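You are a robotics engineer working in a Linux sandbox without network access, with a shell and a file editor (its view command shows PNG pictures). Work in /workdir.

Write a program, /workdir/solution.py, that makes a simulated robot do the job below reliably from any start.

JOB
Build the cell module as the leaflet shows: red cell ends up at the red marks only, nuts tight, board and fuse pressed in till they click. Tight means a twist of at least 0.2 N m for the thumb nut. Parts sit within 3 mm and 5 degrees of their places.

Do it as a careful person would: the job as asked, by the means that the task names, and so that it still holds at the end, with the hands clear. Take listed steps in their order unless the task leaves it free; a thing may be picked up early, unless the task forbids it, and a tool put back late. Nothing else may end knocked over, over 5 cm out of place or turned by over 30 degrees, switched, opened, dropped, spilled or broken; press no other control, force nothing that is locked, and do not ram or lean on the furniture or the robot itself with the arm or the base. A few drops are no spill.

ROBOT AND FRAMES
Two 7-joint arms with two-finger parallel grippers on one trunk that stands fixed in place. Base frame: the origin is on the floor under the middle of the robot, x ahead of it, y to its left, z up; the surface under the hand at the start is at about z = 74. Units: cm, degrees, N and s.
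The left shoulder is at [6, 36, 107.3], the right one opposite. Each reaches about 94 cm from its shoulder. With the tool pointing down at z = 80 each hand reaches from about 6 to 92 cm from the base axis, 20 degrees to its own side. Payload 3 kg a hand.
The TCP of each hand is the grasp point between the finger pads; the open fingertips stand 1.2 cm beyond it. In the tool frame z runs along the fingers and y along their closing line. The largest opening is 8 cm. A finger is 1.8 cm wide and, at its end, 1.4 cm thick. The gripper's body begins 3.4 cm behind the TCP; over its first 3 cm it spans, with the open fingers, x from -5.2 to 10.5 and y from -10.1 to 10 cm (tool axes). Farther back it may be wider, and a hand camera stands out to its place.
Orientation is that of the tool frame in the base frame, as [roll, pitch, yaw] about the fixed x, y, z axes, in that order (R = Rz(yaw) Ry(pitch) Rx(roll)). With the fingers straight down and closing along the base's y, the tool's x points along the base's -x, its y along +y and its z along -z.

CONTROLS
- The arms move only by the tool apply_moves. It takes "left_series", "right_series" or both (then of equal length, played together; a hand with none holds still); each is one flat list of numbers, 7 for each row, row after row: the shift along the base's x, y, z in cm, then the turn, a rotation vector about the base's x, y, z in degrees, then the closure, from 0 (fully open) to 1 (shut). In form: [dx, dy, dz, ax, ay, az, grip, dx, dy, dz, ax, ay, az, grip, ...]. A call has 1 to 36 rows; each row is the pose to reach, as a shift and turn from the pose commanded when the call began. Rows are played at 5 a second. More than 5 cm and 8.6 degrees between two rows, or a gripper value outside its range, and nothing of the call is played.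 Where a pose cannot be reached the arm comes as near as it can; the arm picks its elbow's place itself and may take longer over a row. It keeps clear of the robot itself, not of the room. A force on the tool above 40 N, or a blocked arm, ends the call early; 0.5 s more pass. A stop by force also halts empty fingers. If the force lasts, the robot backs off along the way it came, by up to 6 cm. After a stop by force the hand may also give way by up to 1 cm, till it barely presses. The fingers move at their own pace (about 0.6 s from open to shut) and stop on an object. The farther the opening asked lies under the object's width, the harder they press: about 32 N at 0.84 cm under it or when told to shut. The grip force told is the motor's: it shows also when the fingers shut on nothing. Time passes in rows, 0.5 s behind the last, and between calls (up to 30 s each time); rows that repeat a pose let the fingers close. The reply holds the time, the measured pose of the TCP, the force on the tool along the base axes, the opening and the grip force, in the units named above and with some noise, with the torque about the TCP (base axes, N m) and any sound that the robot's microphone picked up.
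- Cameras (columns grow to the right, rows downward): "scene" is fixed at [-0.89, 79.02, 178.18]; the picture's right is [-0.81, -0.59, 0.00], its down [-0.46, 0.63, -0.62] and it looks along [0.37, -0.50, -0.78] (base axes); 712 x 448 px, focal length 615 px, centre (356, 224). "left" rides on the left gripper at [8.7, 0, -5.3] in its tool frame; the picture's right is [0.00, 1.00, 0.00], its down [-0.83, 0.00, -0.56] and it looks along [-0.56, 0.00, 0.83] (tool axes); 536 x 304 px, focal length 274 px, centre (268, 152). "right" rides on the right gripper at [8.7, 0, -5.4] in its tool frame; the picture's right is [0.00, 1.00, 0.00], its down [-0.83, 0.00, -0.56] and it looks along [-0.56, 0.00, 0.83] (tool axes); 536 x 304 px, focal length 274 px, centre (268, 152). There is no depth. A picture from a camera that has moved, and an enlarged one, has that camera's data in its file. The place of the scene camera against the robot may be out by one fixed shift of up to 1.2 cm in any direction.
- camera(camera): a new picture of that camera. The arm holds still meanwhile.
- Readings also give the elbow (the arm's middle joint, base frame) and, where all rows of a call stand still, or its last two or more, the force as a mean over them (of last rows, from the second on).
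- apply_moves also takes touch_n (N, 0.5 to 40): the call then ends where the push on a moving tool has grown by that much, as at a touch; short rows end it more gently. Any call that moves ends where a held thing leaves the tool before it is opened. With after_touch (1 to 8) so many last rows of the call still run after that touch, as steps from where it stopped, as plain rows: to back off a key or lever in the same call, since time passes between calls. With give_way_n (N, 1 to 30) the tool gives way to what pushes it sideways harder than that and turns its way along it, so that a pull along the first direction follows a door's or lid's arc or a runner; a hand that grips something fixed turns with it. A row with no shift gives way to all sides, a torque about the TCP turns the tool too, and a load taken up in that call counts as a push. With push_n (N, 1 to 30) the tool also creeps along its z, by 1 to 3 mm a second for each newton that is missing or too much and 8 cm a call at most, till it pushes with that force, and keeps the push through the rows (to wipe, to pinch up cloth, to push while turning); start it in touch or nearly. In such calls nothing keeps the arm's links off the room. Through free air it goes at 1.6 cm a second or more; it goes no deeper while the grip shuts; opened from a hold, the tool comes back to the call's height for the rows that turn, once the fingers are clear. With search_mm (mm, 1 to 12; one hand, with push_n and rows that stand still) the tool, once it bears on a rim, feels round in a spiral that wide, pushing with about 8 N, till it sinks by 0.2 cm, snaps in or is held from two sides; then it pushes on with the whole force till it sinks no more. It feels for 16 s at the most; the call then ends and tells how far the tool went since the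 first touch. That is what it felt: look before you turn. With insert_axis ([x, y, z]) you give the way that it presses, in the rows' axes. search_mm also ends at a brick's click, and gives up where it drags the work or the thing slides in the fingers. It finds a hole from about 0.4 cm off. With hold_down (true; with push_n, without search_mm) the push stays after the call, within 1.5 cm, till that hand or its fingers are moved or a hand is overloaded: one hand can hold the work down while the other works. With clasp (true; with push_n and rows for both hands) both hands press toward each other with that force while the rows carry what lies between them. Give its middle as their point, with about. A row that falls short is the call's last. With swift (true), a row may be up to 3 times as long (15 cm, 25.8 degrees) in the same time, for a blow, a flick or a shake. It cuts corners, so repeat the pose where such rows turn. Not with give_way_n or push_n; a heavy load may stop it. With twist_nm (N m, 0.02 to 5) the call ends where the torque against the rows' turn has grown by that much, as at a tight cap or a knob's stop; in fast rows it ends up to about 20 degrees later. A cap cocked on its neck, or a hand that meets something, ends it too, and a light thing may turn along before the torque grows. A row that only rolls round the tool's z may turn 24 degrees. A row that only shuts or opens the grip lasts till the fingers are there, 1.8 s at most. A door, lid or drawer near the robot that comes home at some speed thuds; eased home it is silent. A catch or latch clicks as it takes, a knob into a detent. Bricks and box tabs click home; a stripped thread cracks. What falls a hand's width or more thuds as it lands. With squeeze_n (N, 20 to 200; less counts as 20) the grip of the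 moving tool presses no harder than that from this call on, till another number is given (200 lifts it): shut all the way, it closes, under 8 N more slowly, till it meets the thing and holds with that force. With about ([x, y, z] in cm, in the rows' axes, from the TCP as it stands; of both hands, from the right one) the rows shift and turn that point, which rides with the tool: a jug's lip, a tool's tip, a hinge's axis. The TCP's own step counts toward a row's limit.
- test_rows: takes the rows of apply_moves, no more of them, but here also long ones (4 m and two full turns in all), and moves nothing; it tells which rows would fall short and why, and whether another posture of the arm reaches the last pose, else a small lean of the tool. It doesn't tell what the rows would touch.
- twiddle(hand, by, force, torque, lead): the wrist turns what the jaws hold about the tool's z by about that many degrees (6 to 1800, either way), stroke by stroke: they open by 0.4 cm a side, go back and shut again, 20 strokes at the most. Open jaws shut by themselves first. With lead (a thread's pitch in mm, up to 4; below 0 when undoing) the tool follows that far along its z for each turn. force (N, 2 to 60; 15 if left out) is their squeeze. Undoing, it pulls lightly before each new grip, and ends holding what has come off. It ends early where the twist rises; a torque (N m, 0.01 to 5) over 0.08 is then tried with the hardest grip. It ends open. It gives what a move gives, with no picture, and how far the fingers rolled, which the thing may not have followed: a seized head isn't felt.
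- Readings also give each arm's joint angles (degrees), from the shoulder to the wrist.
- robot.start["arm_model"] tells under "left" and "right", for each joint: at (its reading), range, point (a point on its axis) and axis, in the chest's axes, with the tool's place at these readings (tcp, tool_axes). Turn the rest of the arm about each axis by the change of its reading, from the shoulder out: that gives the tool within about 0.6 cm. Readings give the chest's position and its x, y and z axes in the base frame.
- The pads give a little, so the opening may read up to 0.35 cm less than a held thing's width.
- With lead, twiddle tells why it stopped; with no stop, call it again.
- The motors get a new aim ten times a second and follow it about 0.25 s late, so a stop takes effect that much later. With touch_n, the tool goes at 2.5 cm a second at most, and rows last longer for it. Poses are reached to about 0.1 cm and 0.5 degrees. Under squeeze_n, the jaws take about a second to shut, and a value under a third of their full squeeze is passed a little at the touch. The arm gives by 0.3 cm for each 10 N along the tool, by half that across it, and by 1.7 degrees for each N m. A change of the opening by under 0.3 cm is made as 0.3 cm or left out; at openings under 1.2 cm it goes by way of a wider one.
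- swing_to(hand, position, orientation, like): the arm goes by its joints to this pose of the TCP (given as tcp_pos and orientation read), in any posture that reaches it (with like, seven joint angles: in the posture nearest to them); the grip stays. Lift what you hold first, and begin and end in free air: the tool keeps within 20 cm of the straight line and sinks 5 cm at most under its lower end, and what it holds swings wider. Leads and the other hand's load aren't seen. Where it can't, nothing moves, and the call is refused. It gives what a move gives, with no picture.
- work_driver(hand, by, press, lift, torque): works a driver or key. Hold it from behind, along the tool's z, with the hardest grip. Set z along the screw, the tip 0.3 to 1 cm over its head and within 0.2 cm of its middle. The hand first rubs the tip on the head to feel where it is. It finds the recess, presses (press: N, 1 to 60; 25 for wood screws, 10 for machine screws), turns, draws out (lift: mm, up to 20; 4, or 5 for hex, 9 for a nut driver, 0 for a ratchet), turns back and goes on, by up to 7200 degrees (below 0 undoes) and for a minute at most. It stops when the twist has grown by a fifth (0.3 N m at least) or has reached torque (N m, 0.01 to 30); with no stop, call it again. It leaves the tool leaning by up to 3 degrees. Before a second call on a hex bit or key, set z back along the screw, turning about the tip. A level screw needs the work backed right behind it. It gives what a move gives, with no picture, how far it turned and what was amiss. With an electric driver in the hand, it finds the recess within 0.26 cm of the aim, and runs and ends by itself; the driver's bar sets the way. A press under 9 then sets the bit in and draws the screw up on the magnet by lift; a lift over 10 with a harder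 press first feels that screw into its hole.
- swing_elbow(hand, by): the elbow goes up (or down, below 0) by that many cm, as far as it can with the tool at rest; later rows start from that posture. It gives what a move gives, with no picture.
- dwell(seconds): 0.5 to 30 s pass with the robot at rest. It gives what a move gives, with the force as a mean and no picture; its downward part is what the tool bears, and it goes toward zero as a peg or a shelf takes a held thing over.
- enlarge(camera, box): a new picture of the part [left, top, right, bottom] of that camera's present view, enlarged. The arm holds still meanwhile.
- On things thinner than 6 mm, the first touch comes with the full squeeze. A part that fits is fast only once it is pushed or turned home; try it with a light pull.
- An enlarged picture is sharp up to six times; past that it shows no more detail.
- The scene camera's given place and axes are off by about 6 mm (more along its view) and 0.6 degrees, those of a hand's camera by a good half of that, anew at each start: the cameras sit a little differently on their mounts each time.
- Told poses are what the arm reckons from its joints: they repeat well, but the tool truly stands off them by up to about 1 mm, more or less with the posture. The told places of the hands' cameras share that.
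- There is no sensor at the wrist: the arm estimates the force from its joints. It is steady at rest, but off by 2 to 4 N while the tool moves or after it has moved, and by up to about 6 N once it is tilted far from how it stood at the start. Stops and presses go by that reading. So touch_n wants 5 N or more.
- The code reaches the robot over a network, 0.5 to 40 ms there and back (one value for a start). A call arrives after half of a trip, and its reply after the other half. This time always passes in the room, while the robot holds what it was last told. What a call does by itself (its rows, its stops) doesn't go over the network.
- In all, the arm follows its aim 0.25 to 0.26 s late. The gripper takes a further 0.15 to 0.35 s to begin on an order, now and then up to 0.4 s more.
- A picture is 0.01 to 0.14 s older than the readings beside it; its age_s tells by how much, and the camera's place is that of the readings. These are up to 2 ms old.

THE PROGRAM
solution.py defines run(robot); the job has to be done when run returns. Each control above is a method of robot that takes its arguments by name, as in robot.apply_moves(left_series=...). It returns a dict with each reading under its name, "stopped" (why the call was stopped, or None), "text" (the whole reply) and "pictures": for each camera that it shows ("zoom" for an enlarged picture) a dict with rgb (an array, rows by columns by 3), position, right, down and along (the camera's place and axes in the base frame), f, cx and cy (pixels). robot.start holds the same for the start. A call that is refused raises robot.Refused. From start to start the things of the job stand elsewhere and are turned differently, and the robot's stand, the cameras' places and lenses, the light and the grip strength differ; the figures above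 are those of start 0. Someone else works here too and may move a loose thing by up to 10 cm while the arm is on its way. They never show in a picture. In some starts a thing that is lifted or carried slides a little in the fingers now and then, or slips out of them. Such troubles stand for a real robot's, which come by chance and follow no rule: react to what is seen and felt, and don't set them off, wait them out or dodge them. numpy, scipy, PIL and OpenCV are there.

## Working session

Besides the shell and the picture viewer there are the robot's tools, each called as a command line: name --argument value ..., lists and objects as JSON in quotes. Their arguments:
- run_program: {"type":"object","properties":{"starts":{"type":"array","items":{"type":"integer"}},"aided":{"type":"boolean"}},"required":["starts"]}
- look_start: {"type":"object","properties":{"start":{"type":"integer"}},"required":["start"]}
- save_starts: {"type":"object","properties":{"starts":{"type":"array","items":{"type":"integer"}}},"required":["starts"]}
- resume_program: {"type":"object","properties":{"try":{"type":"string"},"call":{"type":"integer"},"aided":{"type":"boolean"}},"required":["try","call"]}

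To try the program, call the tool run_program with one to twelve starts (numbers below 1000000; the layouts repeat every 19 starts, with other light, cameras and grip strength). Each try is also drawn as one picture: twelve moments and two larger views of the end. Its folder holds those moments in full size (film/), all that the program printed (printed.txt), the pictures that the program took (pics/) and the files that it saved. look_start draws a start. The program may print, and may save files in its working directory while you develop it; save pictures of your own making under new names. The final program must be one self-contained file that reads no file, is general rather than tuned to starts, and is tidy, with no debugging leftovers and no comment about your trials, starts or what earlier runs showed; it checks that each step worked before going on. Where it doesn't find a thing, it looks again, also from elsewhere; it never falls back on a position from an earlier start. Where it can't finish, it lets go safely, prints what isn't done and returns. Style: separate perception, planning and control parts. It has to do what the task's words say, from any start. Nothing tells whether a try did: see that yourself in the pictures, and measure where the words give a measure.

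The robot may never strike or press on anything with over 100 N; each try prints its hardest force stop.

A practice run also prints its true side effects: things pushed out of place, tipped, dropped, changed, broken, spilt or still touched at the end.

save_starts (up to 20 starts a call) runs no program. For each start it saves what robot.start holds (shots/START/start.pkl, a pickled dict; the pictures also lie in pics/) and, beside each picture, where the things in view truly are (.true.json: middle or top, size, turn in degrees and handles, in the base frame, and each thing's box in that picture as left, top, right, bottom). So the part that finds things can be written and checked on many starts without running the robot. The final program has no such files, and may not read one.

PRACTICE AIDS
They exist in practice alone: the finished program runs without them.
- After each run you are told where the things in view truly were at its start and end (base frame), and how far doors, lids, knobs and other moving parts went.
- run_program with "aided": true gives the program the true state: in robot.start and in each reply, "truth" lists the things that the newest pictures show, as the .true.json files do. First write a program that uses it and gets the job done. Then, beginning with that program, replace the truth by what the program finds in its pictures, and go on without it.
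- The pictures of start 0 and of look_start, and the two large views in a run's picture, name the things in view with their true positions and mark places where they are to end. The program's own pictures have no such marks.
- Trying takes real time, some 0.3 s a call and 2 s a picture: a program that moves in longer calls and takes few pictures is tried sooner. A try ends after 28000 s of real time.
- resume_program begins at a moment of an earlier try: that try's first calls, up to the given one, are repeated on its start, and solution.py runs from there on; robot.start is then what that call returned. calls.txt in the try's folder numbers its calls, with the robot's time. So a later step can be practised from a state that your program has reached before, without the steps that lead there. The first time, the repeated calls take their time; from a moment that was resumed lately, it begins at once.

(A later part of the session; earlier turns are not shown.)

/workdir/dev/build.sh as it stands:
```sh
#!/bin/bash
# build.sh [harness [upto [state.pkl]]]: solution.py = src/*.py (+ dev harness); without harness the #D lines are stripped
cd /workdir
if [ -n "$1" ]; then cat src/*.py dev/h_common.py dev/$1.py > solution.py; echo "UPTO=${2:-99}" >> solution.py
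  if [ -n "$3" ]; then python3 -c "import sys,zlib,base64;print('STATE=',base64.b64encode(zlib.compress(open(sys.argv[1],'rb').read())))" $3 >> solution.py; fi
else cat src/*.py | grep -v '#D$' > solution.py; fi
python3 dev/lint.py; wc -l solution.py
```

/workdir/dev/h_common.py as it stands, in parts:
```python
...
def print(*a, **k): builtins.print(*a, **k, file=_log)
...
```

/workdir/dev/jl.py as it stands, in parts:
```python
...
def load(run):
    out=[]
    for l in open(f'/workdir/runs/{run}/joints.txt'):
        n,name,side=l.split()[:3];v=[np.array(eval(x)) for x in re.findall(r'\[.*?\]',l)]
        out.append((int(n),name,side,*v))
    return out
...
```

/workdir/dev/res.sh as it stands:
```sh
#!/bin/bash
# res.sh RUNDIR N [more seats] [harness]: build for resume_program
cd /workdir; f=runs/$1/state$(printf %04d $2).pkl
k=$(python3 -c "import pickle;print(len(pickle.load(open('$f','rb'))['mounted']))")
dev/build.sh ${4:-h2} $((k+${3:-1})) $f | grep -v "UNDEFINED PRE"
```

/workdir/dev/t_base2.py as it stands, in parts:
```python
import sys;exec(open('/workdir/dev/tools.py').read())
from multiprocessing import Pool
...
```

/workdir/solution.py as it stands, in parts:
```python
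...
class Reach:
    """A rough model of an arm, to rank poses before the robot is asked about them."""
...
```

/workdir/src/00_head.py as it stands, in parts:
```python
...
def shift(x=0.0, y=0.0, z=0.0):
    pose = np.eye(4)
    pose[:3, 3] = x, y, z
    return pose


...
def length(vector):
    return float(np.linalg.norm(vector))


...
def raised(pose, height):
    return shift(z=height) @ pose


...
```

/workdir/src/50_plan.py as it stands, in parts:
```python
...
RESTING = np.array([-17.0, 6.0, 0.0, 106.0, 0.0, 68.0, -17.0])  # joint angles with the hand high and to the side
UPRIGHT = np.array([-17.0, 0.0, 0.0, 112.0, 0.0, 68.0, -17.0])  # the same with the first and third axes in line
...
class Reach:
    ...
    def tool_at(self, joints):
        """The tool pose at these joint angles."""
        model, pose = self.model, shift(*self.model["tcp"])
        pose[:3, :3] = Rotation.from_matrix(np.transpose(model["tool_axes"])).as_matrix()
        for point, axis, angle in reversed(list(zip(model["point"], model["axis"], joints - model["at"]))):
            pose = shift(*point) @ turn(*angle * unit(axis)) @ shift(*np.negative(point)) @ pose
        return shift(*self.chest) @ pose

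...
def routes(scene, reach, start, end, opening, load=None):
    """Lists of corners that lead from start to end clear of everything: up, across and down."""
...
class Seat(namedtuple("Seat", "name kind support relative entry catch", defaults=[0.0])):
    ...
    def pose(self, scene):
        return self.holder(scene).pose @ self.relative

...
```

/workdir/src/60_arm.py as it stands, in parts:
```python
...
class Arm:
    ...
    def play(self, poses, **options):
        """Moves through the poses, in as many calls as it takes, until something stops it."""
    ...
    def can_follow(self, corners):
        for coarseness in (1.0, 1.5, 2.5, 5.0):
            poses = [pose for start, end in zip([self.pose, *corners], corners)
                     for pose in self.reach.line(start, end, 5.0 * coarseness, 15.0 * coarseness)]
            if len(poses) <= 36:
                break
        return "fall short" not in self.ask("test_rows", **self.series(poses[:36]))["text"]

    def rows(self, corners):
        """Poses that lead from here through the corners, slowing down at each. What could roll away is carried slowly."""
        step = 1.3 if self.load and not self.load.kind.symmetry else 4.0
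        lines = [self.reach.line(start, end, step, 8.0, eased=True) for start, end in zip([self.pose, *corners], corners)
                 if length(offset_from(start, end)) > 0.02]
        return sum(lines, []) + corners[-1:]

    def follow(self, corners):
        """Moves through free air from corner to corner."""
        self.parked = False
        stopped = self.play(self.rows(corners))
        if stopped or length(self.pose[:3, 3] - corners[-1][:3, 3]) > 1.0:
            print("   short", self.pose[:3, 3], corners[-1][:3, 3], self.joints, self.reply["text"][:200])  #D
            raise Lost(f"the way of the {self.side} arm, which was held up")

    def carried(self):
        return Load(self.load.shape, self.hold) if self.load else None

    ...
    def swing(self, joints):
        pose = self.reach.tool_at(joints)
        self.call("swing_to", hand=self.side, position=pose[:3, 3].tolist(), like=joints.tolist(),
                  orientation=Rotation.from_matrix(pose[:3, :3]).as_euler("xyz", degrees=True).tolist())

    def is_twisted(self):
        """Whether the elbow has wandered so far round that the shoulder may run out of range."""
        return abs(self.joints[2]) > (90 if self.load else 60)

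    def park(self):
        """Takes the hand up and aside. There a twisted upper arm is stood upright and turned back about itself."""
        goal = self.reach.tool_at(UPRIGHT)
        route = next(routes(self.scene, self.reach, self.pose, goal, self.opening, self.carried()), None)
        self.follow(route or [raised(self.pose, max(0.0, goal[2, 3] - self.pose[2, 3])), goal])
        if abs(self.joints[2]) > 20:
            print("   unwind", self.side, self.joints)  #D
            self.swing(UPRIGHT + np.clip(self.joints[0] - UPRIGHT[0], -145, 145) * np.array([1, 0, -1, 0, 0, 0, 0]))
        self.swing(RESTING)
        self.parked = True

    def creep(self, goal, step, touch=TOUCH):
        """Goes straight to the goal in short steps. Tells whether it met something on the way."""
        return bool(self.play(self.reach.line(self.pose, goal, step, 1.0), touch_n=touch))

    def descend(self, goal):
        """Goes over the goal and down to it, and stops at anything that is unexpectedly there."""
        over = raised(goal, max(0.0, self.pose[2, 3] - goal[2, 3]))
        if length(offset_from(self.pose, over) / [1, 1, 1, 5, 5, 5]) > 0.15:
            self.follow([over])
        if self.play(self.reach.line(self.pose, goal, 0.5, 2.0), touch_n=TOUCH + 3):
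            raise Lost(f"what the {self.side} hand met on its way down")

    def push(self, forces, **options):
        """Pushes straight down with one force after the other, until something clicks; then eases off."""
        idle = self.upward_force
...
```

```bash
cd /workdir; awk '/^== 8 /{c++} c>=1' runs/075_start76/log.txt | grep -v "shares\|astray" | cut -c1-330 | head -24; awk '$1>=364 && $1<=400' runs/075_start76/joints.txt | cut -c1-190
```

```text
== 8  cell 5 of the short row call 368 real 894
  strange 0.0  [46]  look cell 3 share 0.76 [-0.15 -0.06 -0.02] [52.52 40.22 75.05] 89 [0.61]
  gripped left 2.04 [0.  0.  2.4] 2 [  2.1 180.  -30.    0.    0.    0.    0.    0. ] [-0.02  0.02  0.  ]
   short [51.14  2.71 90.42] [ 51.53 -15.27  91.92] [90.6, 47.7, -44.1, 102.0, 152.4, -32.8, -208.4] time_s: 696.8
left_tcp_pos: [51.14, 2.71, 90.42]
left_orientation: [141.2, -28.0, 78.9]
left_wrist_force: [1.5, -0.7, -2.2]
left_moment: [-0.09, -0.16, 0.01]
left_grip_width: 2.04
left_finger_force: 2
Looking again for the way of the left arm, which was held up.
== recover 1 call 388
   call 392 test: left hand would fall short: row 2, 3, 4, 5, 6, 7, 8, 9, 10, 11, 12, 13, 14, 15 (row 2: joint 6, 7 at its end (1 is at the shoulder); short by 1.5 cm and 8.0 degrees; another posture of the arm reaches the last pose)
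   call 393 test: left hand would fall short: row 1, 2, 3, 4, 5, 6, 7, 8, 9, 10, 11, 12, 13, 14, 15 (row 1: joint 6, 7 at its end (1 is at the shoulder); short by 4.1 cm and 0.0 degrees; another posture of the arm reaches the last pose)
   call 394 test: left hand would fall short: row 2, 3, 4, 5, 6, 7, 8, 9, 10, 11, 12, 13, 14, 15 (row 2: joint 6, 7 at its end (1 is at the shoulder); short by 2.3 cm and 8.0 degrees; another posture of the arm reaches the last pose)
   call 395 test: left hand would fall short: row 3, 4, 5, 6, 7, 8, 9, 10, 11, 12, 13, 14, 15 (row 3: joint 6, 7 at its end (1 is at the shoulder); short by 2.9 cm and 10.0 degrees; another posture of the arm reaches the last pose)
   call 396 test: left hand would fall short: row 1, 2, 3, 4, 5, 6, 7, 8, 9, 10, 11, 12, 13, 14, 15 (row 1: joint 6, 7 at its end (1 is at the shoulder); short by 4.1 cm and 0.0 degrees; another posture of the arm reaches the last pose)
   call 397 test: left hand would fall short: row 3, 4, 5, 6, 7, 8, 9, 10, 11, 12, 13, 14, 15 (row 3: joint 6, 7 at its end (1 is at the shoulder); short by 2.8 cm and 8.0 degrees; another posture of the arm reaches the last pose)
   call 398 test: left hand would fall short: row 3, 4, 5, 6, 7, 8, 9, 10, 11, 12, 13, 14 (row 3: joint 6, 7 at its end (1 is at the shoulder); short by 3.2 cm and 10.0 degrees; another posture of the arm reaches the last pose)
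   call 399 test: left hand would fall short: row 1, 2, 3, 4, 5, 6, 7, 8, 9, 10, 11, 12, 13, 14 (row 1: joint 6, 7 at its end (1 is at the shoulder); short by 4.1 cm and 0.0 degrees; another posture of the arm reaches the last pose)
   call 400 test: left hand would fall short: row 3, 4, 5, 6, 7, 8, 9, 10, 11, 12, 13, 14, 15 (row 3: joint 6, 7 at its end (1 is at the shoulder); short by 0.8 cm and 3.0 degrees; another posture of the arm reaches the last pose)
Looking again for a way that the robot takes (row 1 steps farther than a row can; nothing moved).
== recover 2 call 402
   call 406 test: left hand would fall short: row 2, 3, 4, 5, 6, 7, 8, 9, 10, 11 (row 2: joint 5, 6, 7 at its end (1 is at the shoulder); short by 2.3 cm and 9.0 degrees; another posture of the arm reaches the last pose)
364 apply_moves left [22.1, 30.6, 17.4, 117.5, -15.2, 33.4, -39.6] [26.2, 25.12, 130.5] [51.64, -2.11, 82.57] [179.8, 0.8, 90.5]
365 apply_moves left [22.6, 31.9, 16.9, 117.0, -15.9, 33.1, -39.1] [26.69, 24.8, 129.99] [51.58, -2.13, 81.55] [-180.0, 0.3, 90.5]
366 apply_moves left [22.6, 31.9, 16.9, 117.0, -15.8, 33.1, -39.1] [26.69, 24.8, 129.99] [51.58, -2.13, 81.55] [-180.0, 0.3, 90.5]
367 apply_moves left [20.6, 25.1, 19.5, 117.9, -12.7, 38.7, -41.1] [24.21, 26.21, 132.59] [51.51, -2.07, 87.14] [-180.0, 0.3, 90.5]
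371 apply_moves left [-5.9, 4.7, -0.9, 147.6, -0.2, 27.4, -34.5] [16.72, 37.3, 138.08] [50.54, 41.4, 87.28] [179.7, 0.1, 152.3]
375 apply_moves left [-10.8, -0.6, -1.9, 152.6, 16.4, 25.1, -74.9] [13.7, 37.79, 138.99] [48.09, 45.21, 88.74] [-179.9, 7.9, 132.5]
378 apply_moves left [-0.6, 24.0, -2.0, 110.1, -4.5, 77.4, -8.2] [26.4, 36.52, 132.79] [56.3, 39.8, 89.89] [-179.7, -31.8, 172.1]
381 apply_moves left [-13.7, 4.1, 11.3, 149.7, 91.4, 13.5, -118.0] [16.39, 36.9, 138.2] [50.37, 41.34, 87.5] [179.9, 30.0, 152.8]
382 apply_moves left [-11.1, 21.5, 6.6, 140.3, 119.1, 15.1, -149.7] [25.0, 38.79, 133.7] [50.35, 41.31, 78.14] [179.9, 30.0, 152.8]
383 apply_moves left [-9.5, 25.9, 4.3, 138.1, 123.9, 16.9, -155.2] [27.0, 38.89, 132.09] [50.36, 41.32, 75.61] [179.9, 30.0, 152.8]
384 apply_moves left [-9.6, 25.9, 4.3, 138.1, 124.0, 16.9, -155.2] [27.0, 38.89, 132.09] [50.36, 41.33, 75.61] [179.9, 30.0, 152.8]
385 apply_moves left [-10.0, 23.3, 5.3, 139.4, 121.2, 15.9, -151.9] [25.89, 38.7, 133.11] [50.35, 41.3, 77.09] [179.9, 29.9, 152.8]
387 apply_moves left [88.9, 35.1, -42.6, 121.2, 134.0, -21.6, -176.9] [12.02, 12.98, 129.69] [50.99, 10.51, 90.02] [140.1, -11.9, 90.6]
388 apply_moves left [90.6, 47.7, -44.1, 102.0, 152.4, -32.8, -208.4] [11.39, 8.61, 124.19] [51.14, 2.71, 90.42] [141.2, -28.0, 78.9]
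389 apply_moves left [90.9, 46.2, -44.3, 102.8, 151.3, -32.9, -208.3] [11.41, 9.01, 124.91] [51.17, 2.87, 91.36] [141.0, -27.8, 78.7]
390 apply_moves right [-10.5, 6.2, -6.8, 105.8, 0.8, 68.3, -17.4] [17.23, -39.09, 137.8] [62.42, -53.24, 110.4] [179.9, -0.2, 179.8]
```

```bash
cd /workdir; python3 - <<'E'
import sys;sys.path.insert(0,'/workdir/dev');from ed import *
cut('60','    def is_twisted(self):','    def creep(self','''    def is_twisted(self):
        """Whether the elbow or the forearm has wandered so far round that a joint may run out of range."""
        return abs(self.joints[2]) > (90 if self.load else 60) or abs(self.joints[4]) > 75

    def park(self):
        """Takes the hand up and aside. There a twisted upper arm is stood upright and turned back about itself."""
        goal = self.reach.tool_at(UPRIGHT)
        lifted = raised(self.pose, max(0.0, goal[2, 3] - self.pose[2, 3]))
        route = next(routes(self.scene, self.reach, self.pose, goal, self.opening, self.carried()), [lifted, goal])
        if self.can_follow(route):
            self.follow(route)
        else:
            self.untangle(goal)
        if abs(self.joints[2]) > 20:
            print("   unwind", self.side, self.joints)  #D
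            self.swing(UPRIGHT + np.clip(self.joints[0] - UPRIGHT[0], -145, 145) * np.array([1, 0, -1, 0, 0, 0, 0]))
        self.swing(RESTING)
        self.parked = True

    def untangle(self, goal):
        """Gets the hand up and toward the goal, however it has to turn for that, so that the joints can be swung."""
        for spot in (np.append(self.pose[:2, 3], goal[2, 3]), goal[:3, 3]):
            for _ in range(12):
                way = spot - self.pose[:3, 3]
                if length(way) > 3.0:
                    self.play(self.rows([shift(*way * min(1.0, 10.0 / length(way))) @ self.pose]))
                    print("   untangle", self.pose[:3, 3], self.joints)  #D

''')
E
dev/res.sh 075_start76 388; ls runs/075_start76/state03*
```

```text
2618 solution.py
runs/075_start76/state0316.pkl
runs/075_start76/state0342.pkl
runs/075_start76/state0368.pkl
runs/075_start76/state0388.pkl
```

resume_program --try "075_start76" --call 388 --aided true

```text
start 76: the program crashed; ended at 735 s after 23 calls; force stops 0; side effects: pack cell7 is still touched; picture: runs/076_start76/film.png
truly, at the start (base frame, cm): battery base middle [49.6, 2.6, 79.4], turned -89.0 degrees; battery cell middle [46.5, 31.2, 77.9], turned 103.0 degrees; battery cell middle [37.7, 25.0, 77.9], turned 150.0 degrees; battery cell middle [52.3, 28.4, 77.9], turned -163.0 degrees; battery cell middle [41.7, 30.0, 77.9], turned -116.0 degrees; battery cell middle [30.2, 31.5, 77.5], turned -127.0 degrees; battery cell middle [48.3, 23.4, 77.9], turned -22.0 degrees; battery cell middle [36.3, 12.3, 77.5], turned -6.0 degrees; battery cell middle [50.5, 36.2, 77.9], turned 72.0 degrees; battery cell middle [38.6, 21.1, 77.9], turned 119.0 degrees; battery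 cell middle [54.9, 17.2, 75.0], turned -169.0 degrees; battery cell middle [42.6, 26.1, 77.9], turned -147.0 degrees; battery cell middle [36.8, 28.9, 77.9], turned -100.0 degrees; battery cell middle [45.6, 35.1, 77.9], turned -53.0 degrees; long contact strip middle [30.3, -1.7, 74.7], turned -97.0 degrees; short contact strip middle [34.2, -21.5, 74.7], turned -88.0 degrees
truly, at the end (base frame, cm): battery base middle [49.6, 2.6, 79.4], turned -89.0 degrees; battery cell middle [47.7, -4.9, 78.2], turned 59.0 degrees; battery cell middle [37.7, 25.0, 77.9], turned 150.0 degrees; battery cell middle [56.1, 6.7, 75.1], turned -180.0 degrees; battery cell middle [47.6, 7.5, 78.2], turned -145.0 degrees; battery cell middle [47.5, 10.0, 78.2], turned -150.0 degrees; battery cell middle [47.6, 2.5, 78.2], turned -54.0 degrees; battery cell middle [61.1, 52.3, 109.7], turned 84.0 degrees; battery cell middle [47.6, 0.1, 78.2], turned 28.0 degrees; battery cell middle [38.6, 21.1, 77.9], turned 119.0 degrees; battery cell middle [54.9, 17.2, 75.0], turned -169.0 degrees; battery cell middle [47.7, -2.4, 78.2], turned -176.0 degrees; battery cell middle [47.6, 5.1, 78.2], turned -129.0 degrees; battery cell middle [51.6, -2.3, 78.2], turned -98.0 degrees; long contact strip middle [30.3, -1.7, 74.7], turned -97.0 degrees; short contact strip middle [34.2, -21.5, 74.7], turned -88.0 degrees
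Traceback (most recent call last):
  File "solution.py", line 2612, in run
    if done<0: job.recover(1)
               ~~~~~~~~~~~^^^
  File "solution.py", line 2610, in recover
    rec(n);print('   loose',[(t.kind.name,*np.round(t.position,1).tolist(),round(tilt_of(t.pose))) for t in job.scene.loose])
    ~~~^^^
  File "solution.py", line 2464, in recover
    self.survey(NUDGES[(setbacks - 1) % len(NUDGES)])
    ~~~~~~~~~~~^^^^^^^^^^^^^^^^^^^^^^^^^^^^^^^^^^^^^^
  File "solution.py", line 2125, in survey
    self.scene.read(self.overview(nudge), [arm.load for arm in self.arms if arm.load])
                    ~~~~~~~~~~~~~^^^^^^^
  File "solution.py", line 2088, in overview
    pictures += self.view_from(arm, poses)
                ~~~~~~~~~~~~~~^^^^^^^^^^^^
  File "solution.py", line 2070, in view_from
    return [arm.look(points) for _ in itertools.islice(self.visits(arm, poses), most)]
                                      ~~~~~~~~~~~~~~~~^^^^^^^^^^^^^^^^^^^^^^^^^^^^^^^
  File "solution.py", line 2064, in visits
    route = clear and self.use(arm).way_to(pose, arm.opening if arm.load else 8.0)
                      ~~~~~~~~^^^^^
  File "solution.py", line 2052, in use
    one.park()
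    ~~~~~~~~^^
  File "solution.py", line 1934, in park
    self.swing(RESTING)
    ~~~~~~~~~~^^^^^^^^^
  File "solution.py", line 1915, in swing
    self.call("swing_to", hand=self.side, position=pose[:3, 3].tolist(), like=joints.tolist(),
    ~~~~~~~~~^^^^^^^^^^^^^^^^^^^^^^^^^^^^^^^^^^^^^^^^^^^^^^^^^^^^^^^^^^^^^^^^^^^^^^^^^^^^^^^^^
  File "solution.py", line 1833, in call
    reply = self.ask(control, **arguments)
  File "solution.py", line 1829, in ask
    raise Lost(f"a way that the robot takes ({refusal})") from None
<run_path>.Lost: a way that the robot takes (it found no way there; nothing moved)
```

```bash
cd /workdir; grep -v "shares\|astray" runs/076_start76/log.txt | cut -c1-250 | head -40; head -24 runs/076_start76/joints.txt | cut -c1-190
```

```text
== recover 1 call 388
   call 392 test: left hand would fall short: row 6, 7, 8, 9, 10, 11, 12, 13 (row 6: joint 5, 6, 7 at its end (1 is at the shoulder); short by 4.6 cm and 10.0 degrees; another posture of the arm reaches the last pose)
   untangle [51.16  2.98 91.67] [90.9, 45.7, -44.4, 103.1, 151.1, -32.9, -208.3]
   untangle [51.1   3.12 93.33] [91.6, 43.1, -44.9, 104.3, 149.5, -33.3, -208.4]
   untangle [51.09  3.29 94.48] [92.8, 41.6, -46.0, 105.6, 148.0, -33.1, -207.7]
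   untangle [51.03  3.42 95.61] [93.6, 39.7, -46.7, 106.7, 146.8, -32.9, -207.3]
   untangle [51.02  3.51 96.74] [94.3, 37.8, -47.2, 107.5, 145.6, -33.0, -207.3]
   untangle [51.05  3.65 97.83] [96.1, 37.4, -49.7, 107.7, 146.7, -33.0, -208.6]
   untangle [50.97  3.66 98.93] [96.8, 35.6, -50.2, 108.4, 145.5, -33.2, -208.6]
   untangle [51.    3.87 99.97] [98.3, 34.4, -51.5, 109.4, 144.0, -33.0, -207.6]
   untangle [ 51.01   3.9  101.04] [98.9, 32.7, -52.0, 109.8, 142.8, -33.3, -207.6]
   untangle [ 50.99   3.85 101.66] [99.5, 31.6, -52.5, 110.3, 141.9, -33.1, -207.4]
   untangle [ 50.94   3.94 102.25] [101.5, 31.9, -54.9, 110.4, 143.0, -32.8, -208.1]
   untangle [ 50.96   3.94 103.27] [102.2, 30.3, -55.4, 110.7, 141.8, -33.1, -208.1]
   untangle [ 52.66  13.7  104.87] [111.4, 19.8, -69.2, 126.3, 125.0, -27.3, -199.3]
   untangle [ 54.31  23.42 106.55] [131.1, 15.2, -98.8, 136.3, 113.9, -20.8, -198.1]
   untangle [ 56.    33.13 108.21] [147.8, 13.5, -129.0, 138.6, 112.6, -14.6, -209.8]
   untangle [ 57.62  42.82 109.87] [133.6, 19.7, -130.8, 143.9, 87.2, 1.6, -191.9]
   untangle [ 59.24  52.31 111.38] [125.9, 14.7, -136.9, 138.4, 80.3, 8.5, -196.8]
   unwind left [125.9, 14.7, -136.9, 138.4, 80.3, 8.5, -196.8]
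389 apply_moves left [91.0, 46.1, -44.4, 102.9, 151.4, -32.8, -208.3] [11.3, 9.01, 125.01] [51.13, 2.85, 91.4] [141.0, -27.7, 78.7]
390 apply_moves right [-10.5, 6.2, -6.8, 105.8, 0.8, 68.3, -17.4] [17.21, -39.1, 137.79] [62.43, -53.23, 110.41] [179.9, -0.2, 179.8]
393 apply_moves left [90.9, 45.7, -44.4, 103.1, 151.1, -32.9, -208.3] [11.3, 9.21, 125.2] [51.16, 2.98, 91.67] [141.0, -27.8, 78.7]
394 apply_moves left [91.6, 43.1, -44.9, 104.3, 149.5, -33.3, -208.4] [11.09, 10.0, 126.39] [51.1, 3.12, 93.33] [140.6, -27.4, 78.3]
395 apply_moves left [92.8, 41.6, -46.0, 105.6, 148.0, -33.1, -207.7] [10.68, 10.5, 127.08] [51.09, 3.29, 94.48] [139.8, -27.4, 78.2]
396 apply_moves left [93.6, 39.7, -46.7, 106.7, 146.8, -32.9, -207.3] [10.4, 11.1, 128.01] [51.03, 3.42, 95.61] [139.3, -26.7, 78.0]
397 apply_moves left [94.3, 37.8, -47.2, 107.5, 145.6, -33.0, -207.3] [10.3, 11.79, 128.8] [51.02, 3.51, 96.74] [139.0, -26.3, 77.7]
398 apply_moves left [96.1, 37.4, -49.7, 107.7, 146.7, -33.0, -208.6] [9.79, 12.02, 129.12] [51.05, 3.65, 97.83] [138.2, -26.3, 78.0]
399 apply_moves left [96.8, 35.6, -50.2, 108.4, 145.5, -33.2, -208.6] [9.6, 12.7, 129.9] [50.97, 3.66, 98.93] [137.8, -25.9, 77.6]
400 apply_moves left [98.3, 34.4, -51.5, 109.4, 144.0, -33.0, -207.6] [9.18, 13.21, 130.51] [51.0, 3.87, 99.97] [136.8, -25.7, 77.7]
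401 apply_moves left [98.9, 32.7, -52.0, 109.8, 142.8, -33.3, -207.6] [9.1, 13.9, 131.21] [51.01, 3.9, 101.04] [136.5, -25.3, 77.3]
402 apply_moves left [99.5, 31.6, -52.5, 110.3, 141.9, -33.1, -207.4] [8.99, 14.39, 131.6] [50.99, 3.85, 101.66] [136.1, -24.9, 77.0]
403 apply_moves left [101.5, 31.9, -54.9, 110.4, 143.0, -32.8, -208.1] [8.51, 14.31, 131.6] [50.94, 3.94, 102.25] [135.3, -24.9, 77.3]
404 apply_moves left [102.2, 30.3, -55.4, 110.7, 141.8, -33.1, -208.1] [8.41, 15.0, 132.2] [50.96, 3.94, 103.27] [135.0, -24.6, 76.9]
405 apply_moves left [111.4, 19.8, -69.2, 126.3, 125.0, -27.3, -199.3] [8.31, 20.7, 136.0] [52.66, 13.7, 104.87] [135.0, -24.6, 77.0]
406 apply_moves left [131.1, 15.2, -98.8, 136.3, 113.9, -20.8, -198.1] [7.51, 25.31, 138.11] [54.31, 23.42, 106.55] [135.0, -24.6, 76.9]
407 apply_moves left [147.8, 13.5, -129.0, 138.6, 112.6, -14.6, -209.8] [7.52, 29.41, 139.19] [56.0, 33.13, 108.21] [135.0, -24.6, 77.0]
408 apply_moves left [133.6, 19.7, -130.8, 143.9, 87.2, 1.6, -191.9] [6.69, 27.71, 138.9] [57.62, 42.82, 109.87] [134.6, -24.6, 77.0]
409 apply_moves left [125.9, 14.7, -136.9, 138.4, 80.3, 8.5, -196.8] [9.28, 30.91, 139.4] [59.24, 52.31, 111.38] [134.6, -24.6, 77.0]
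410 swing_to left [114.0, 0.1, -131.0, 112.1, -0.1, 68.0, -17.1] [13.9, 38.39, 138.9] [59.27, 52.28, 111.42] [179.9, -0.1, 179.9]
```

```bash
cd /workdir; python3 - <<'E'
import sys;sys.path.insert(0,'/workdir/dev');from ed import *
sub('60','''            self.swing(UPRIGHT + np.clip(self.joints[0] - UPRIGHT[0], -145, 145) * np.array([1, 0, -1, 0, 0, 0, 0]))
''','''            twist = np.clip(self.joints[0] - UPRIGHT[0], -145, 145)
            for step in np.linspace(twist, 0.0, int(abs(twist) / 60) + 1, endpoint=False):
                self.swing(UPRIGHT + step * np.array([1, 0, -1, 0, 0, 0, 0]))
''')
sub('60','for _ in range(12):','for _ in range(20):')
E
dev/res.sh 075_start76 388 5; grep -h unwind runs/07[0-5]*/log.txt | sed 's/.*unwind//' | awk -F'[][,]' '{printf "%s%d ", substr($1,2,1), $2}' | tr ' ' '\n' | sort | uniq | tr '\n' ' '
```

```text
2620 solution.py
l-104 l-105 l-108 l-114 l-116 l-129 l-46 l-76 l-99 l10 l11 l13 l3 l4 l6 l64 l7 l8 r-114 r-37 r-38 r-39 r-40 r-41 r-44 r-45 r-46 r-52 r-53 r-55 r-58 r-59 r-79 r12 r15 r26 r3 r4 r5 r67 r7 r8 r9 
```

resume_program --try "075_start76" --call 388 --aided true

```text
start 76: the program crashed; ended at 748 s after 33 calls; force stops 0; side effects: pack cell7 is still touched; picture: runs/077_start76/film.png
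truly, at the start (base frame, cm): battery base middle [49.6, 2.6, 79.4], turned -89.0 degrees; battery cell middle [46.5, 31.2, 77.9], turned 103.0 degrees; battery cell middle [37.7, 25.0, 77.9], turned 150.0 degrees; battery cell middle [52.3, 28.4, 77.9], turned -163.0 degrees; battery cell middle [41.7, 30.0, 77.9], turned -116.0 degrees; battery cell middle [30.2, 31.5, 77.5], turned -127.0 degrees; battery cell middle [48.3, 23.4, 77.9], turned -22.0 degrees; battery cell middle [36.3, 12.3, 77.5], turned -6.0 degrees; battery cell middle [50.5, 36.2, 77.9], turned 72.0 degrees; battery cell middle [38.6, 21.1, 77.9], turned 119.0 degrees; battery cell middle [54.9, 17.2, 75.0], turned -169.0 degrees; battery cell middle [42.6, 26.1, 77.9], turned -147.0 degrees; battery cell middle [36.8, 28.9, 77.9], turned -100.0 degrees; battery cell middle [45.6, 35.1, 77.9], turned -53.0 degrees; long contact strip middle [30.3, -1.7, 74.7], turned -97.0 degrees; short contact strip middle [34.2, -21.5, 74.7], turned -88.0 degrees
truly, at the end (base frame, cm): battery base middle [49.6, 2.6, 79.4], turned -89.0 degrees; battery cell middle [47.7, -4.9, 78.2], turned 59.0 degrees; battery cell middle [37.7, 25.0, 77.9], turned 150.0 degrees; battery cell middle [56.1, 6.7, 75.1], turned -180.0 degrees; battery cell middle [47.6, 7.5, 78.2], turned -145.0 degrees; battery cell middle [47.5, 10.0, 78.2], turned -150.0 degrees; battery cell middle [47.6, 2.5, 78.2], turned -54.0 degrees; battery cell middle [61.1, 52.3, 109.8], turned 85.0 degrees; battery cell middle [47.6, 0.1, 78.2], turned 28.0 degrees; battery cell middle [38.6, 21.1, 77.9], turned 119.0 degrees; battery cell middle [54.9, 17.2, 75.0], turned -169.0 degrees; battery cell middle [47.7, -2.4, 78.2],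 turned -176.0 degrees; battery cell middle [47.6, 5.1, 78.2], turned -129.0 degrees; battery cell middle [51.6, -2.3, 78.2], turned -98.0 degrees; long contact strip middle [30.3, -1.7, 74.7], turned -97.0 degrees; short contact strip middle [34.2, -21.5, 74.7], turned -88.0 degrees
Traceback (most recent call last):
  File "solution.py", line 2614, in run
    if done<0: job.recover(1)
               ~~~~~~~~~~~^^^
  File "solution.py", line 2612, in recover
    rec(n);print('   loose',[(t.kind.name,*np.round(t.position,1).tolist(),round(tilt_of(t.pose))) for t in job.scene.loose])
    ~~~^^^
  File "solution.py", line 2466, in recover
    self.survey(NUDGES[(setbacks - 1) % len(NUDGES)])
    ~~~~~~~~~~~^^^^^^^^^^^^^^^^^^^^^^^^^^^^^^^^^^^^^^
  File "solution.py", line 2127, in survey
    self.scene.read(self.overview(nudge), [arm.load for arm in self.arms if arm.load])
                    ~~~~~~~~~~~~~^^^^^^^
  File "solution.py", line 2090, in overview
    pictures += self.view_from(arm, poses)
                ~~~~~~~~~~~~~~^^^^^^^^^^^^
  File "solution.py", line 2072, in view_from
    return [arm.look(points) for _ in itertools.islice(self.visits(arm, poses), most)]
                                      ~~~~~~~~~~~~~~~~^^^^^^^^^^^^^^^^^^^^^^^^^^^^^^^
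  File "solution.py", line 2066, in visits
    route = clear and self.use(arm).way_to(pose, arm.opening if arm.load else 8.0)
                      ~~~~~~~~^^^^^
  File "solution.py", line 2054, in use
    one.park()
    ~~~~~~~~^^
  File "solution.py", line 1936, in park
    self.swing(RESTING)
    ~~~~~~~~~~^^^^^^^^^
  File "solution.py", line 1915, in swing
    self.call("swing_to", hand=self.side, position=pose[:3, 3].tolist(), like=joints.tolist(),
    ~~~~~~~~~^^^^^^^^^^^^^^^^^^^^^^^^^^^^^^^^^^^^^^^^^^^^^^^^^^^^^^^^^^^^^^^^^^^^^^^^^^^^^^^^^
  File "solution.py", line 1833, in call
    reply = self.ask(control, **arguments)
  File "solution.py", line 1829, in ask
    raise Lost(f"a way that the robot takes ({refusal})") from None
<run_path>.Lost: a way that the robot takes (it found no way there; nothing moved)
```

```bash
cd /workdir; grep -v "shares\|astray\|untangle" runs/077_start76/log.txt | cut -c1-200 | head -40; grep swing runs/077_start76/joints.txt | head -5 | cut -c1-190
```

```text
== recover 1 call 388
   call 392 test: left hand would fall short: row 6, 7, 8, 9, 10, 11, 12, 13 (row 6: joint 5, 6, 7 at its end (1 is at the shoulder); short by 4.6 cm and 10.0 degrees; another posture of the arm reach
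   unwind left [110.8, 20.1, -125.6, 137.5, 94.0, 18.7, -206.9]
418 swing_to left [101.7, 0.1, -118.7, 112.1, 0.0, 68.0, -17.3] [13.88, 38.3, 138.9] [59.28, 52.3, 111.46] [179.9, 0.0, 179.7]
419 swing_to left [101.7, 0.1, -118.7, 112.1, 0.0, 67.9, -16.8] [13.9, 38.42, 138.89] [59.29, 52.31, 111.41] [179.9, 0.0, -179.8]
420 swing_to left [101.6, 0.1, -118.7, 112.0, 0.0, 68.0, -16.9] [13.92, 38.31, 138.9] [59.29, 52.31, 111.49] [179.9, 0.0, -179.8]
```

```bash
cd /workdir; tail -6 runs/077_start76/calls.txt; cat src/*.py | grep -v '#D$' > solution.py; cat >> solution.py <<'E'
def run(robot):
    import pickle
    model=MODEL
    R=Reach(model,np.array(robot.start['chest position']))
    def sw(j):
        j=np.array(j,float);p=R.tool_at(j)
        try:
            r=robot.swing_to(hand='left',position=p[:3,3].tolist(),like=j.tolist(),orientation=Rotation.from_matrix(p[:3,:3]).as_euler('xyz',degrees=True).tolist())
            print(j[:4],'->',r['left_joint angles'],r['text'].split('time_s')[0][:120].strip())
        except robot.Refused as e: print(j[:4],'refused',e)
    print(robot.start['left_joint angles'])
    for a,j2 in ((80,0),(80,6),(60,6),(40,-6),(40,6),(10,6),(-17,6)):
        sw([a,j2,-17-a,110,0,68,-17])
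    sw(RESTING)
E
python3 - <<'E'
import pickle,numpy as np
m=pickle.load(open('/workdir/runs/075_start76/state0388.pkl','rb'))['start']['arm_model']['left']
open('/workdir/solution.py','a').write('MODEL=%r\n'%m);print(m['range'])
E
```

```text
415 732.6 s apply_moves
416 735.4 s apply_moves
417 738.1 s apply_moves
418 743.4 s swing_to
419 745.2 s swing_to
420 748.1 s swing_to
[[-164.0, 164.0], [-99.0, 99.0], [-164.0, 164.0], [6.0, 174.0], [-164.0, 164.0], [-33.0, 179.0], [-209.0, 119.0]]
```

resume_program --try "077_start76" --call 418 --aided true

```text
start 76: the program ran to its end; ended at 753 s after 8 calls; force stops 0; side effects: pack cell7 is still touched; picture: runs/078_start76/film.png
truly, at the start (base frame, cm): battery base middle [49.6, 2.6, 79.4], turned -89.0 degrees; battery cell middle [46.5, 31.2, 77.9], turned 103.0 degrees; battery cell middle [37.7, 25.0, 77.9], turned 150.0 degrees; battery cell middle [52.3, 28.4, 77.9], turned -163.0 degrees; battery cell middle [41.7, 30.0, 77.9], turned -116.0 degrees; battery cell middle [30.2, 31.5, 77.5], turned -127.0 degrees; battery cell middle [48.3, 23.4, 77.9], turned -22.0 degrees; battery cell middle [36.3, 12.3, 77.5], turned -6.0 degrees; battery cell middle [50.5, 36.2, 77.9], turned 72.0 degrees; battery cell middle [38.6, 21.1, 77.9], turned 119.0 degrees; battery cell middle [54.9, 17.2, 75.0], turned -169.0 degrees; battery cell middle [42.6, 26.1, 77.9], turned -147.0 degrees; battery cell middle [36.8, 28.9, 77.9], turned -100.0 degrees; battery cell middle [45.6, 35.1, 77.9], turned -53.0 degrees; long contact strip middle [30.3, -1.7, 74.7], turned -97.0 degrees; short contact strip middle [34.2, -21.5, 74.7], turned -88.0 degrees
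truly, at the end (base frame, cm): battery base middle [49.6, 2.6, 79.4], turned -89.0 degrees; battery cell middle [47.7, -4.9, 78.2], turned 59.0 degrees; battery cell middle [37.7, 25.0, 77.9], turned 150.0 degrees; battery cell middle [56.1, 6.7, 75.1], turned -180.0 degrees; battery cell middle [47.6, 7.5, 78.2], turned -145.0 degrees; battery cell middle [47.5, 10.0, 78.2], turned -150.0 degrees; battery cell middle [47.6, 2.5, 78.2], turned -54.0 degrees; battery cell middle [64.2, 53.2, 108.7], turned 84.0 degrees; battery cell middle [47.6, 0.1, 78.2], turned 28.0 degrees; battery cell middle [38.6, 21.1, 77.9], turned 119.0 degrees; battery cell middle [54.9, 17.2, 75.0], turned -169.0 degrees; battery cell middle [47.7, -2.4, 78.2], turned -176.0 degrees; battery cell middle [47.6, 5.1, 78.2], turned -129.0 degrees; battery cell middle [51.6, -2.3, 78.2], turned -98.0 degrees; long contact strip middle [30.3, -1.7, 74.7], turned -97.0 degrees; short contact strip middle [34.2, -21.5, 74.7], turned -88.0 degrees
[101.7, 0.1, -118.7, 112.1, 0.0, 68.0, -17.3]
[ 80.   0. -97. 110.] -> [73.1, 1.3, -90.7, 110.1, 1.6, 68.1, -18.2] 
[ 80.   6. -97. 110.] -> [78.5, 8.2, -96.5, 110.1, 2.6, 68.0, -18.7] 
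[ 60.   6. -77. 110.] -> [61.2, 6.9, -78.6, 109.9, 1.2, 68.1, -17.9] 
[ 40.  -6. -57. 110.] -> [40.5, -6.2, -57.4, 110.1, -0.3, 68.0, -16.9] 
[ 40.   6. -57. 110.] -> [39.6, 6.1, -56.7, 109.9, 0.2, 68.1, -17.3] 
[ 10.   6. -27. 110.] -> [9.2, 6.0, -26.2, 109.9, 0.0, 68.2, -17.0] 
[-17.   6.   0. 110.] -> [-15.9, 6.0, -1.2, 110.0, 0.1, 68.1, -17.3] 
[-17.   6.   0. 106.] -> [-15.8, 5.9, -1.3, 106.1, 0.1, 67.9, -17.3]
```

```bash
cd /workdir; python3 - <<'E'
import sys;sys.path.insert(0,'/workdir/dev');from ed import *
cut('60','            twist = np.clip(self.joints[0]','        self.swing(RESTING)','''            twist = np.clip(self.joints[0] - UPRIGHT[0], -145, 145) * np.array([1, 0, -1, 0, 0, 0, 0])
            self.swing(UPRIGHT + twist)
            for part in np.linspace(1.0, 0.0, int(abs(twist[0]) / 30) + 2)[1:-1]:
                self.swing(RESTING + part * twist)
''')
E
grep -n -A30 "def park" src/60_arm.py; dev/res.sh 075_start76 388 5
```

```text
128:    def park(self):
129-        """Takes the hand up and aside. There a twisted upper arm is stood upright and turned back about itself."""
130-        goal = self.reach.tool_at(UPRIGHT)
131-        lifted = raised(self.pose, max(0.0, goal[2, 3] - self.pose[2, 3]))
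132-        route = next(routes(self.scene, self.reach, self.pose, goal, self.opening, self.carried()), [lifted, goal])
133-        if self.can_follow(route):
134-            self.follow(route)
135-        else:
136-            self.untangle(goal)
137-        if abs(self.joints[2]) > 20:
138-            print("   unwind", self.side, self.joints)  #D
139-            twist = np.clip(self.joints[0] - UPRIGHT[0], -145, 145) * np.array([1, 0, -1, 0, 0, 0, 0])
140-            self.swing(UPRIGHT + twist)
141-            for part in np.linspace(1.0, 0.0, int(abs(twist[0]) / 30) + 2)[1:-1]:
142-                self.swing(RESTING + part * twist)
143-        self.swing(RESTING)
144-        self.parked = True
145-
146-    def untangle(self, goal):
147-        """Gets the hand up and toward the goal, however it has to turn for that, so that the joints can be swung."""
148-        for spot in (np.append(self.pose[:2, 3], goal[2, 3]), goal[:3, 3]):
149-            for _ in range(20):
150-                way = spot - self.pose[:3, 3]
151-                if length(way) > 3.0:
152-                    self.play(self.rows([shift(*way * min(1.0, 10.0 / length(way))) @ self.pose]))
153-                    print("   untangle", self.pose[:3, 3], self.joints)  #D
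154-
155-    def creep(self, goal, step, touch=TOUCH):
156-        """Goes straight to the goal in short steps. Tells whether it met something on the way."""
157-        return bool(self.play(self.reach.line(self.pose, goal, step, 1.0), touch_n=touch))
158-
2621 solution.py
```

resume_program --try "075_start76" --call 388 --aided true

```text
start 76: the program crashed; ended at 759 s after 38 calls; force stops 0; side effects: pack cell7 on the floor; picture: runs/079_start76/film.png
truly, at the start (base frame, cm): battery base middle [49.6, 2.6, 79.4], turned -89.0 degrees; battery cell middle [46.5, 31.2, 77.9], turned 103.0 degrees; battery cell middle [37.7, 25.0, 77.9], turned 150.0 degrees; battery cell middle [52.3, 28.4, 77.9], turned -163.0 degrees; battery cell middle [41.7, 30.0, 77.9], turned -116.0 degrees; battery cell middle [30.2, 31.5, 77.5], turned -127.0 degrees; battery cell middle [48.3, 23.4, 77.9], turned -22.0 degrees; battery cell middle [36.3, 12.3, 77.5], turned -6.0 degrees; battery cell middle [50.5, 36.2, 77.9], turned 72.0 degrees; battery cell middle [38.6, 21.1, 77.9], turned 119.0 degrees; battery cell middle [54.9, 17.2, 75.0], turned -169.0 degrees; battery cell middle [42.6, 26.1, 77.9], turned -147.0 degrees; battery cell middle [36.8, 28.9, 77.9], turned -100.0 degrees; battery cell middle [45.6, 35.1, 77.9], turned -53.0 degrees; long contact strip middle [30.3, -1.7, 74.7], turned -97.0 degrees; short contact strip middle [34.2, -21.5, 74.7], turned -88.0 degrees
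truly, at the end (base frame, cm): battery base middle [49.6, 2.6, 79.4], turned -89.0 degrees; battery cell middle [47.7, -4.9, 78.2], turned 59.0 degrees; battery cell middle [37.7, 25.0, 77.9], turned 150.0 degrees; battery cell middle [56.1, 6.7, 75.1], turned -180.0 degrees; battery cell middle [47.6, 7.5, 78.2], turned -145.0 degrees; battery cell middle [47.5, 10.0, 78.2], turned -150.0 degrees; battery cell middle [47.6, 2.5, 78.2], turned -54.0 degrees; battery cell middle [1.4, 33.9, 1.1], turned -15.0 degrees; battery cell middle [47.6, 0.1, 78.2], turned 28.0 degrees; battery cell middle [38.6, 21.1, 77.9], turned 119.0 degrees; battery cell middle [54.9, 17.2, 75.0], turned -169.0 degrees; battery cell middle [47.7, -2.4, 78.2], turned -176.0 degrees; battery cell middle [47.6, 5.1, 78.2], turned -129.0 degrees; battery cell middle [51.6, -2.3, 78.2], turned -98.0 degrees; long contact strip middle [30.3, -1.7, 74.7], turned -97.0 degrees; short contact strip middle [34.2, -21.5, 74.7], turned -88.0 degrees
Traceback (most recent call last):
  File "solution.py", line 2615, in run
    if done<0: job.recover(1)
               ~~~~~~~~~~~^^^
  File "solution.py", line 2613, in recover
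    rec(n);print('   loose',[(t.kind.name,*np.round(t.position,1).tolist(),round(tilt_of(t.pose))) for t in job.scene.loose])
    ~~~^^^
  File "solution.py", line 2467, in recover
    self.survey(NUDGES[(setbacks - 1) % len(NUDGES)])
    ~~~~~~~~~~~^^^^^^^^^^^^^^^^^^^^^^^^^^^^^^^^^^^^^^
  File "solution.py", line 2128, in survey
    self.scene.read(self.overview(nudge), [arm.load for arm in self.arms if arm.load])
                    ~~~~~~~~~~~~~^^^^^^^
  File "solution.py", line 2091, in overview
    pictures += self.view_from(arm, poses)
                ~~~~~~~~~~~~~~^^^^^^^^^^^^
  File "solution.py", line 2073, in view_from
    return [arm.look(points) for _ in itertools.islice(self.visits(arm, poses), most)]
                                      ~~~~~~~~~~~~~~~~^^^^^^^^^^^^^^^^^^^^^^^^^^^^^^^
  File "solution.py", line 2069, in visits
    arm.travel(pose, 8.0, route)
    ~~~~~~~~~~^^^^^^^^^^^^^^^^^^
  File "solution.py", line 1907, in travel
    self.follow(route)
    ~~~~~~~~~~~^^^^^^^
  File "solution.py", line 1882, in follow
    stopped = self.play(self.rows(corners))
  File "solution.py", line 1858, in play
    stopped = self.call("apply_moves", **self.series(poses[:count]), **options)
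  File "solution.py", line 1839, in call
    raise Lost(f"the {name}, which slipped out of the fingers")
<run_path>.Lost: the cell, which slipped out of the fingers
```

```bash
cd /workdir; grep -v "shares\|astray\|untangle" runs/079_start76/log.txt | cut -c1-170 | head -50; grep swing runs/079_start76/joints.txt | head -6 | cut -c1-90; echo; grep -B7 -A3 "room round\|the seat of" runs/075_start{68,71,76}/log.txt -h | grep -v "shares\|astray\|loose" | cut -c1-170
```

```text
== recover 1 call 388
   call 392 test: left hand would fall short: row 6, 7, 8, 9, 10, 11, 12, 13 (row 6: joint 5, 6, 7 at its end (1 is at the shoulder); short by 4.6 cm and 10.0 degrees; an
   unwind left [110.8, 20.1, -125.6, 137.6, 94.3, 18.8, -207.5]
   call 425 apply_moves STOP stopped in row 32 (left hand): the held thing left the tool; the commanded pose is now the measured one | sound thud
   call 426 dwell STOP  | sound thud
418 swing_to left [101.6, 0.0, -118.6, 112.0, -0.3, 68.1, -17.1] [13.9, 38.38, 138.92] [59
419 swing_to left [81.8, 8.3, -100.0, 106.1, 2.7, 67.9, -18.7] [14.49, 34.02, 138.8] [61.8
420 swing_to left [58.0, 4.7, -74.4, 106.3, -1.6, 67.7, -15.8] [15.3, 36.21, 138.6] [62.21
421 swing_to left [35.8, 6.1, -52.9, 106.2, 0.2, 67.8, -17.2] [16.6, 36.5, 138.2] [62.39, 
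422 swing_to left [10.2, 5.9, -27.3, 106.2, 0.3, 67.8, -17.2] [17.1, 37.9, 138.01] [62.43,
423 swing_to left [-16.3, 5.9, -0.8, 106.2, 0.2, 67.9, -17.3] [16.9, 39.3, 137.91] [62.37,

  [75]  place base 2 0.79 [-0.04 -0.07  0.   -0.01 -0.    0.08]
  [76]  hold 1.00 [-0.07  0.03  0.19] [-0.04 -0.84  0.21]
  seat False -0.09 [-1.0, -2.1, 2.1] [ 0.06 -0.03]
  [77]  inspect 2 0.92 long strip [0.05 0.05 0.   0.66 0.18 0.05]
== 15  clamp bar call 495 real 857
  strange 0.0  [78]  look clamp bar 1 share 0.96 [-0.05 -0.02 -0.01] [ 57.   -37.53  73.98] 0 [0.73 0.73 0.78]
   call 506 apply_moves STOP stopped in row 8 (right hand): touch | sound None
Looking again for the room round the clamp bar.
== recover 1 call 506
  [79]  inspect 2 0.85 short strip [-0.01  0.04 -0.02  1.53 -0.18 -0.08]
  [80]  inspect 2 0.87 long strip [ 0.02  0.03 -0.02  1.09 -0.07 -0.01]
== 15  clamp bar call 543 real 912
  strange 0.0  [81]  look clamp bar 1 share 0.95 [-0.04 -0.03  0.  ] [ 57.   -37.54  73.98] 0 [0.6  0.6  0.73]
   call 551 apply_moves STOP stopped in row 6 (right hand): touch | sound None
Looking again for the room round the clamp bar.
== recover 2 call 551
  [82]  inspect 2 0.85 short strip [-0.01  0.04 -0.05  2.   -0.3  -0.16]
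  [83]  inspect 2 0.85 long strip [ 0.02  0.04 -0.05  1.23 -0.12  0.03]
== 15  clamp bar call 588 real 962
  strange 0.0  [84]  look clamp bar 1 share 0.95 [-0.03 -0.05 -0.03] [ 57.   -37.54  73.97] 0 [0.66 0.66 0.78]
   call 596 apply_moves STOP stopped in row 7 (right hand): touch | sound None
Looking again for the room round the clamp bar.
== recover 3 call 596
  [85]  inspect 2 0.86 short strip [-0.01  0.05 -0.04  2.18 -0.23 -0.11]
--
  gripped right 2.45 [0.  0.  1.4] None [ 2.5 30.   0.   0.   0.   0.   0.   0. ] [ 0.06  0.01 -0.  ]
  [89]  place clamp bar 2 0.74 [-0.04 -0.01  0.03 -0.01 -0.   -0.18]
  [90]  hold 0.89 [ 0.02 -0.    0.02] [ 0.01 -0.8  -0.01]
   call 615 apply_moves STOP stopped in row 6 (right hand): touch | sound None
  seat True 1.26 [-0.8, -0.7, 1.8] [ 0.01 -0.02]
   push 10.0 False [ 46.78 -14.94  85.43] [-3.9, 0.6, 13.9] 
  felt 0.65 [0.0, 3.2, 1.4] [-0.42 -0.48]
Looking again for the seat of the second nut.
== recover 2 call 619
   unwind right [15.5, 0.0, -32.5, 112.0, 0.1, 68.0, -16.8]
--
  [13]  place base 1 0.93 [ 0.05  0.02  0.01 -0.   -0.    0.06]
  [14]  hold 0.61 [0.   0.03 0.05] [-0.26 -0.1   0.  ]
  [15]  place base 1 0.94 [-0.05 -0.    0.01 -0.   -0.    0.  ]
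   call 163 apply_moves STOP stopped in row 7 (left hand): touch | sound None
  seat True 1.16 [-1.3, -0.1, 0.1] [0.06 0.02]
   push 10.0 False [47.65 -0.11 82.33] [1.1, 0.9, 6.4] 
  felt 0.81 [0.2, -1.2, 0.2] [-0.02 -0.24]
Looking again for the seat of the cell 5 of the long row.
== recover 1 call 166
```

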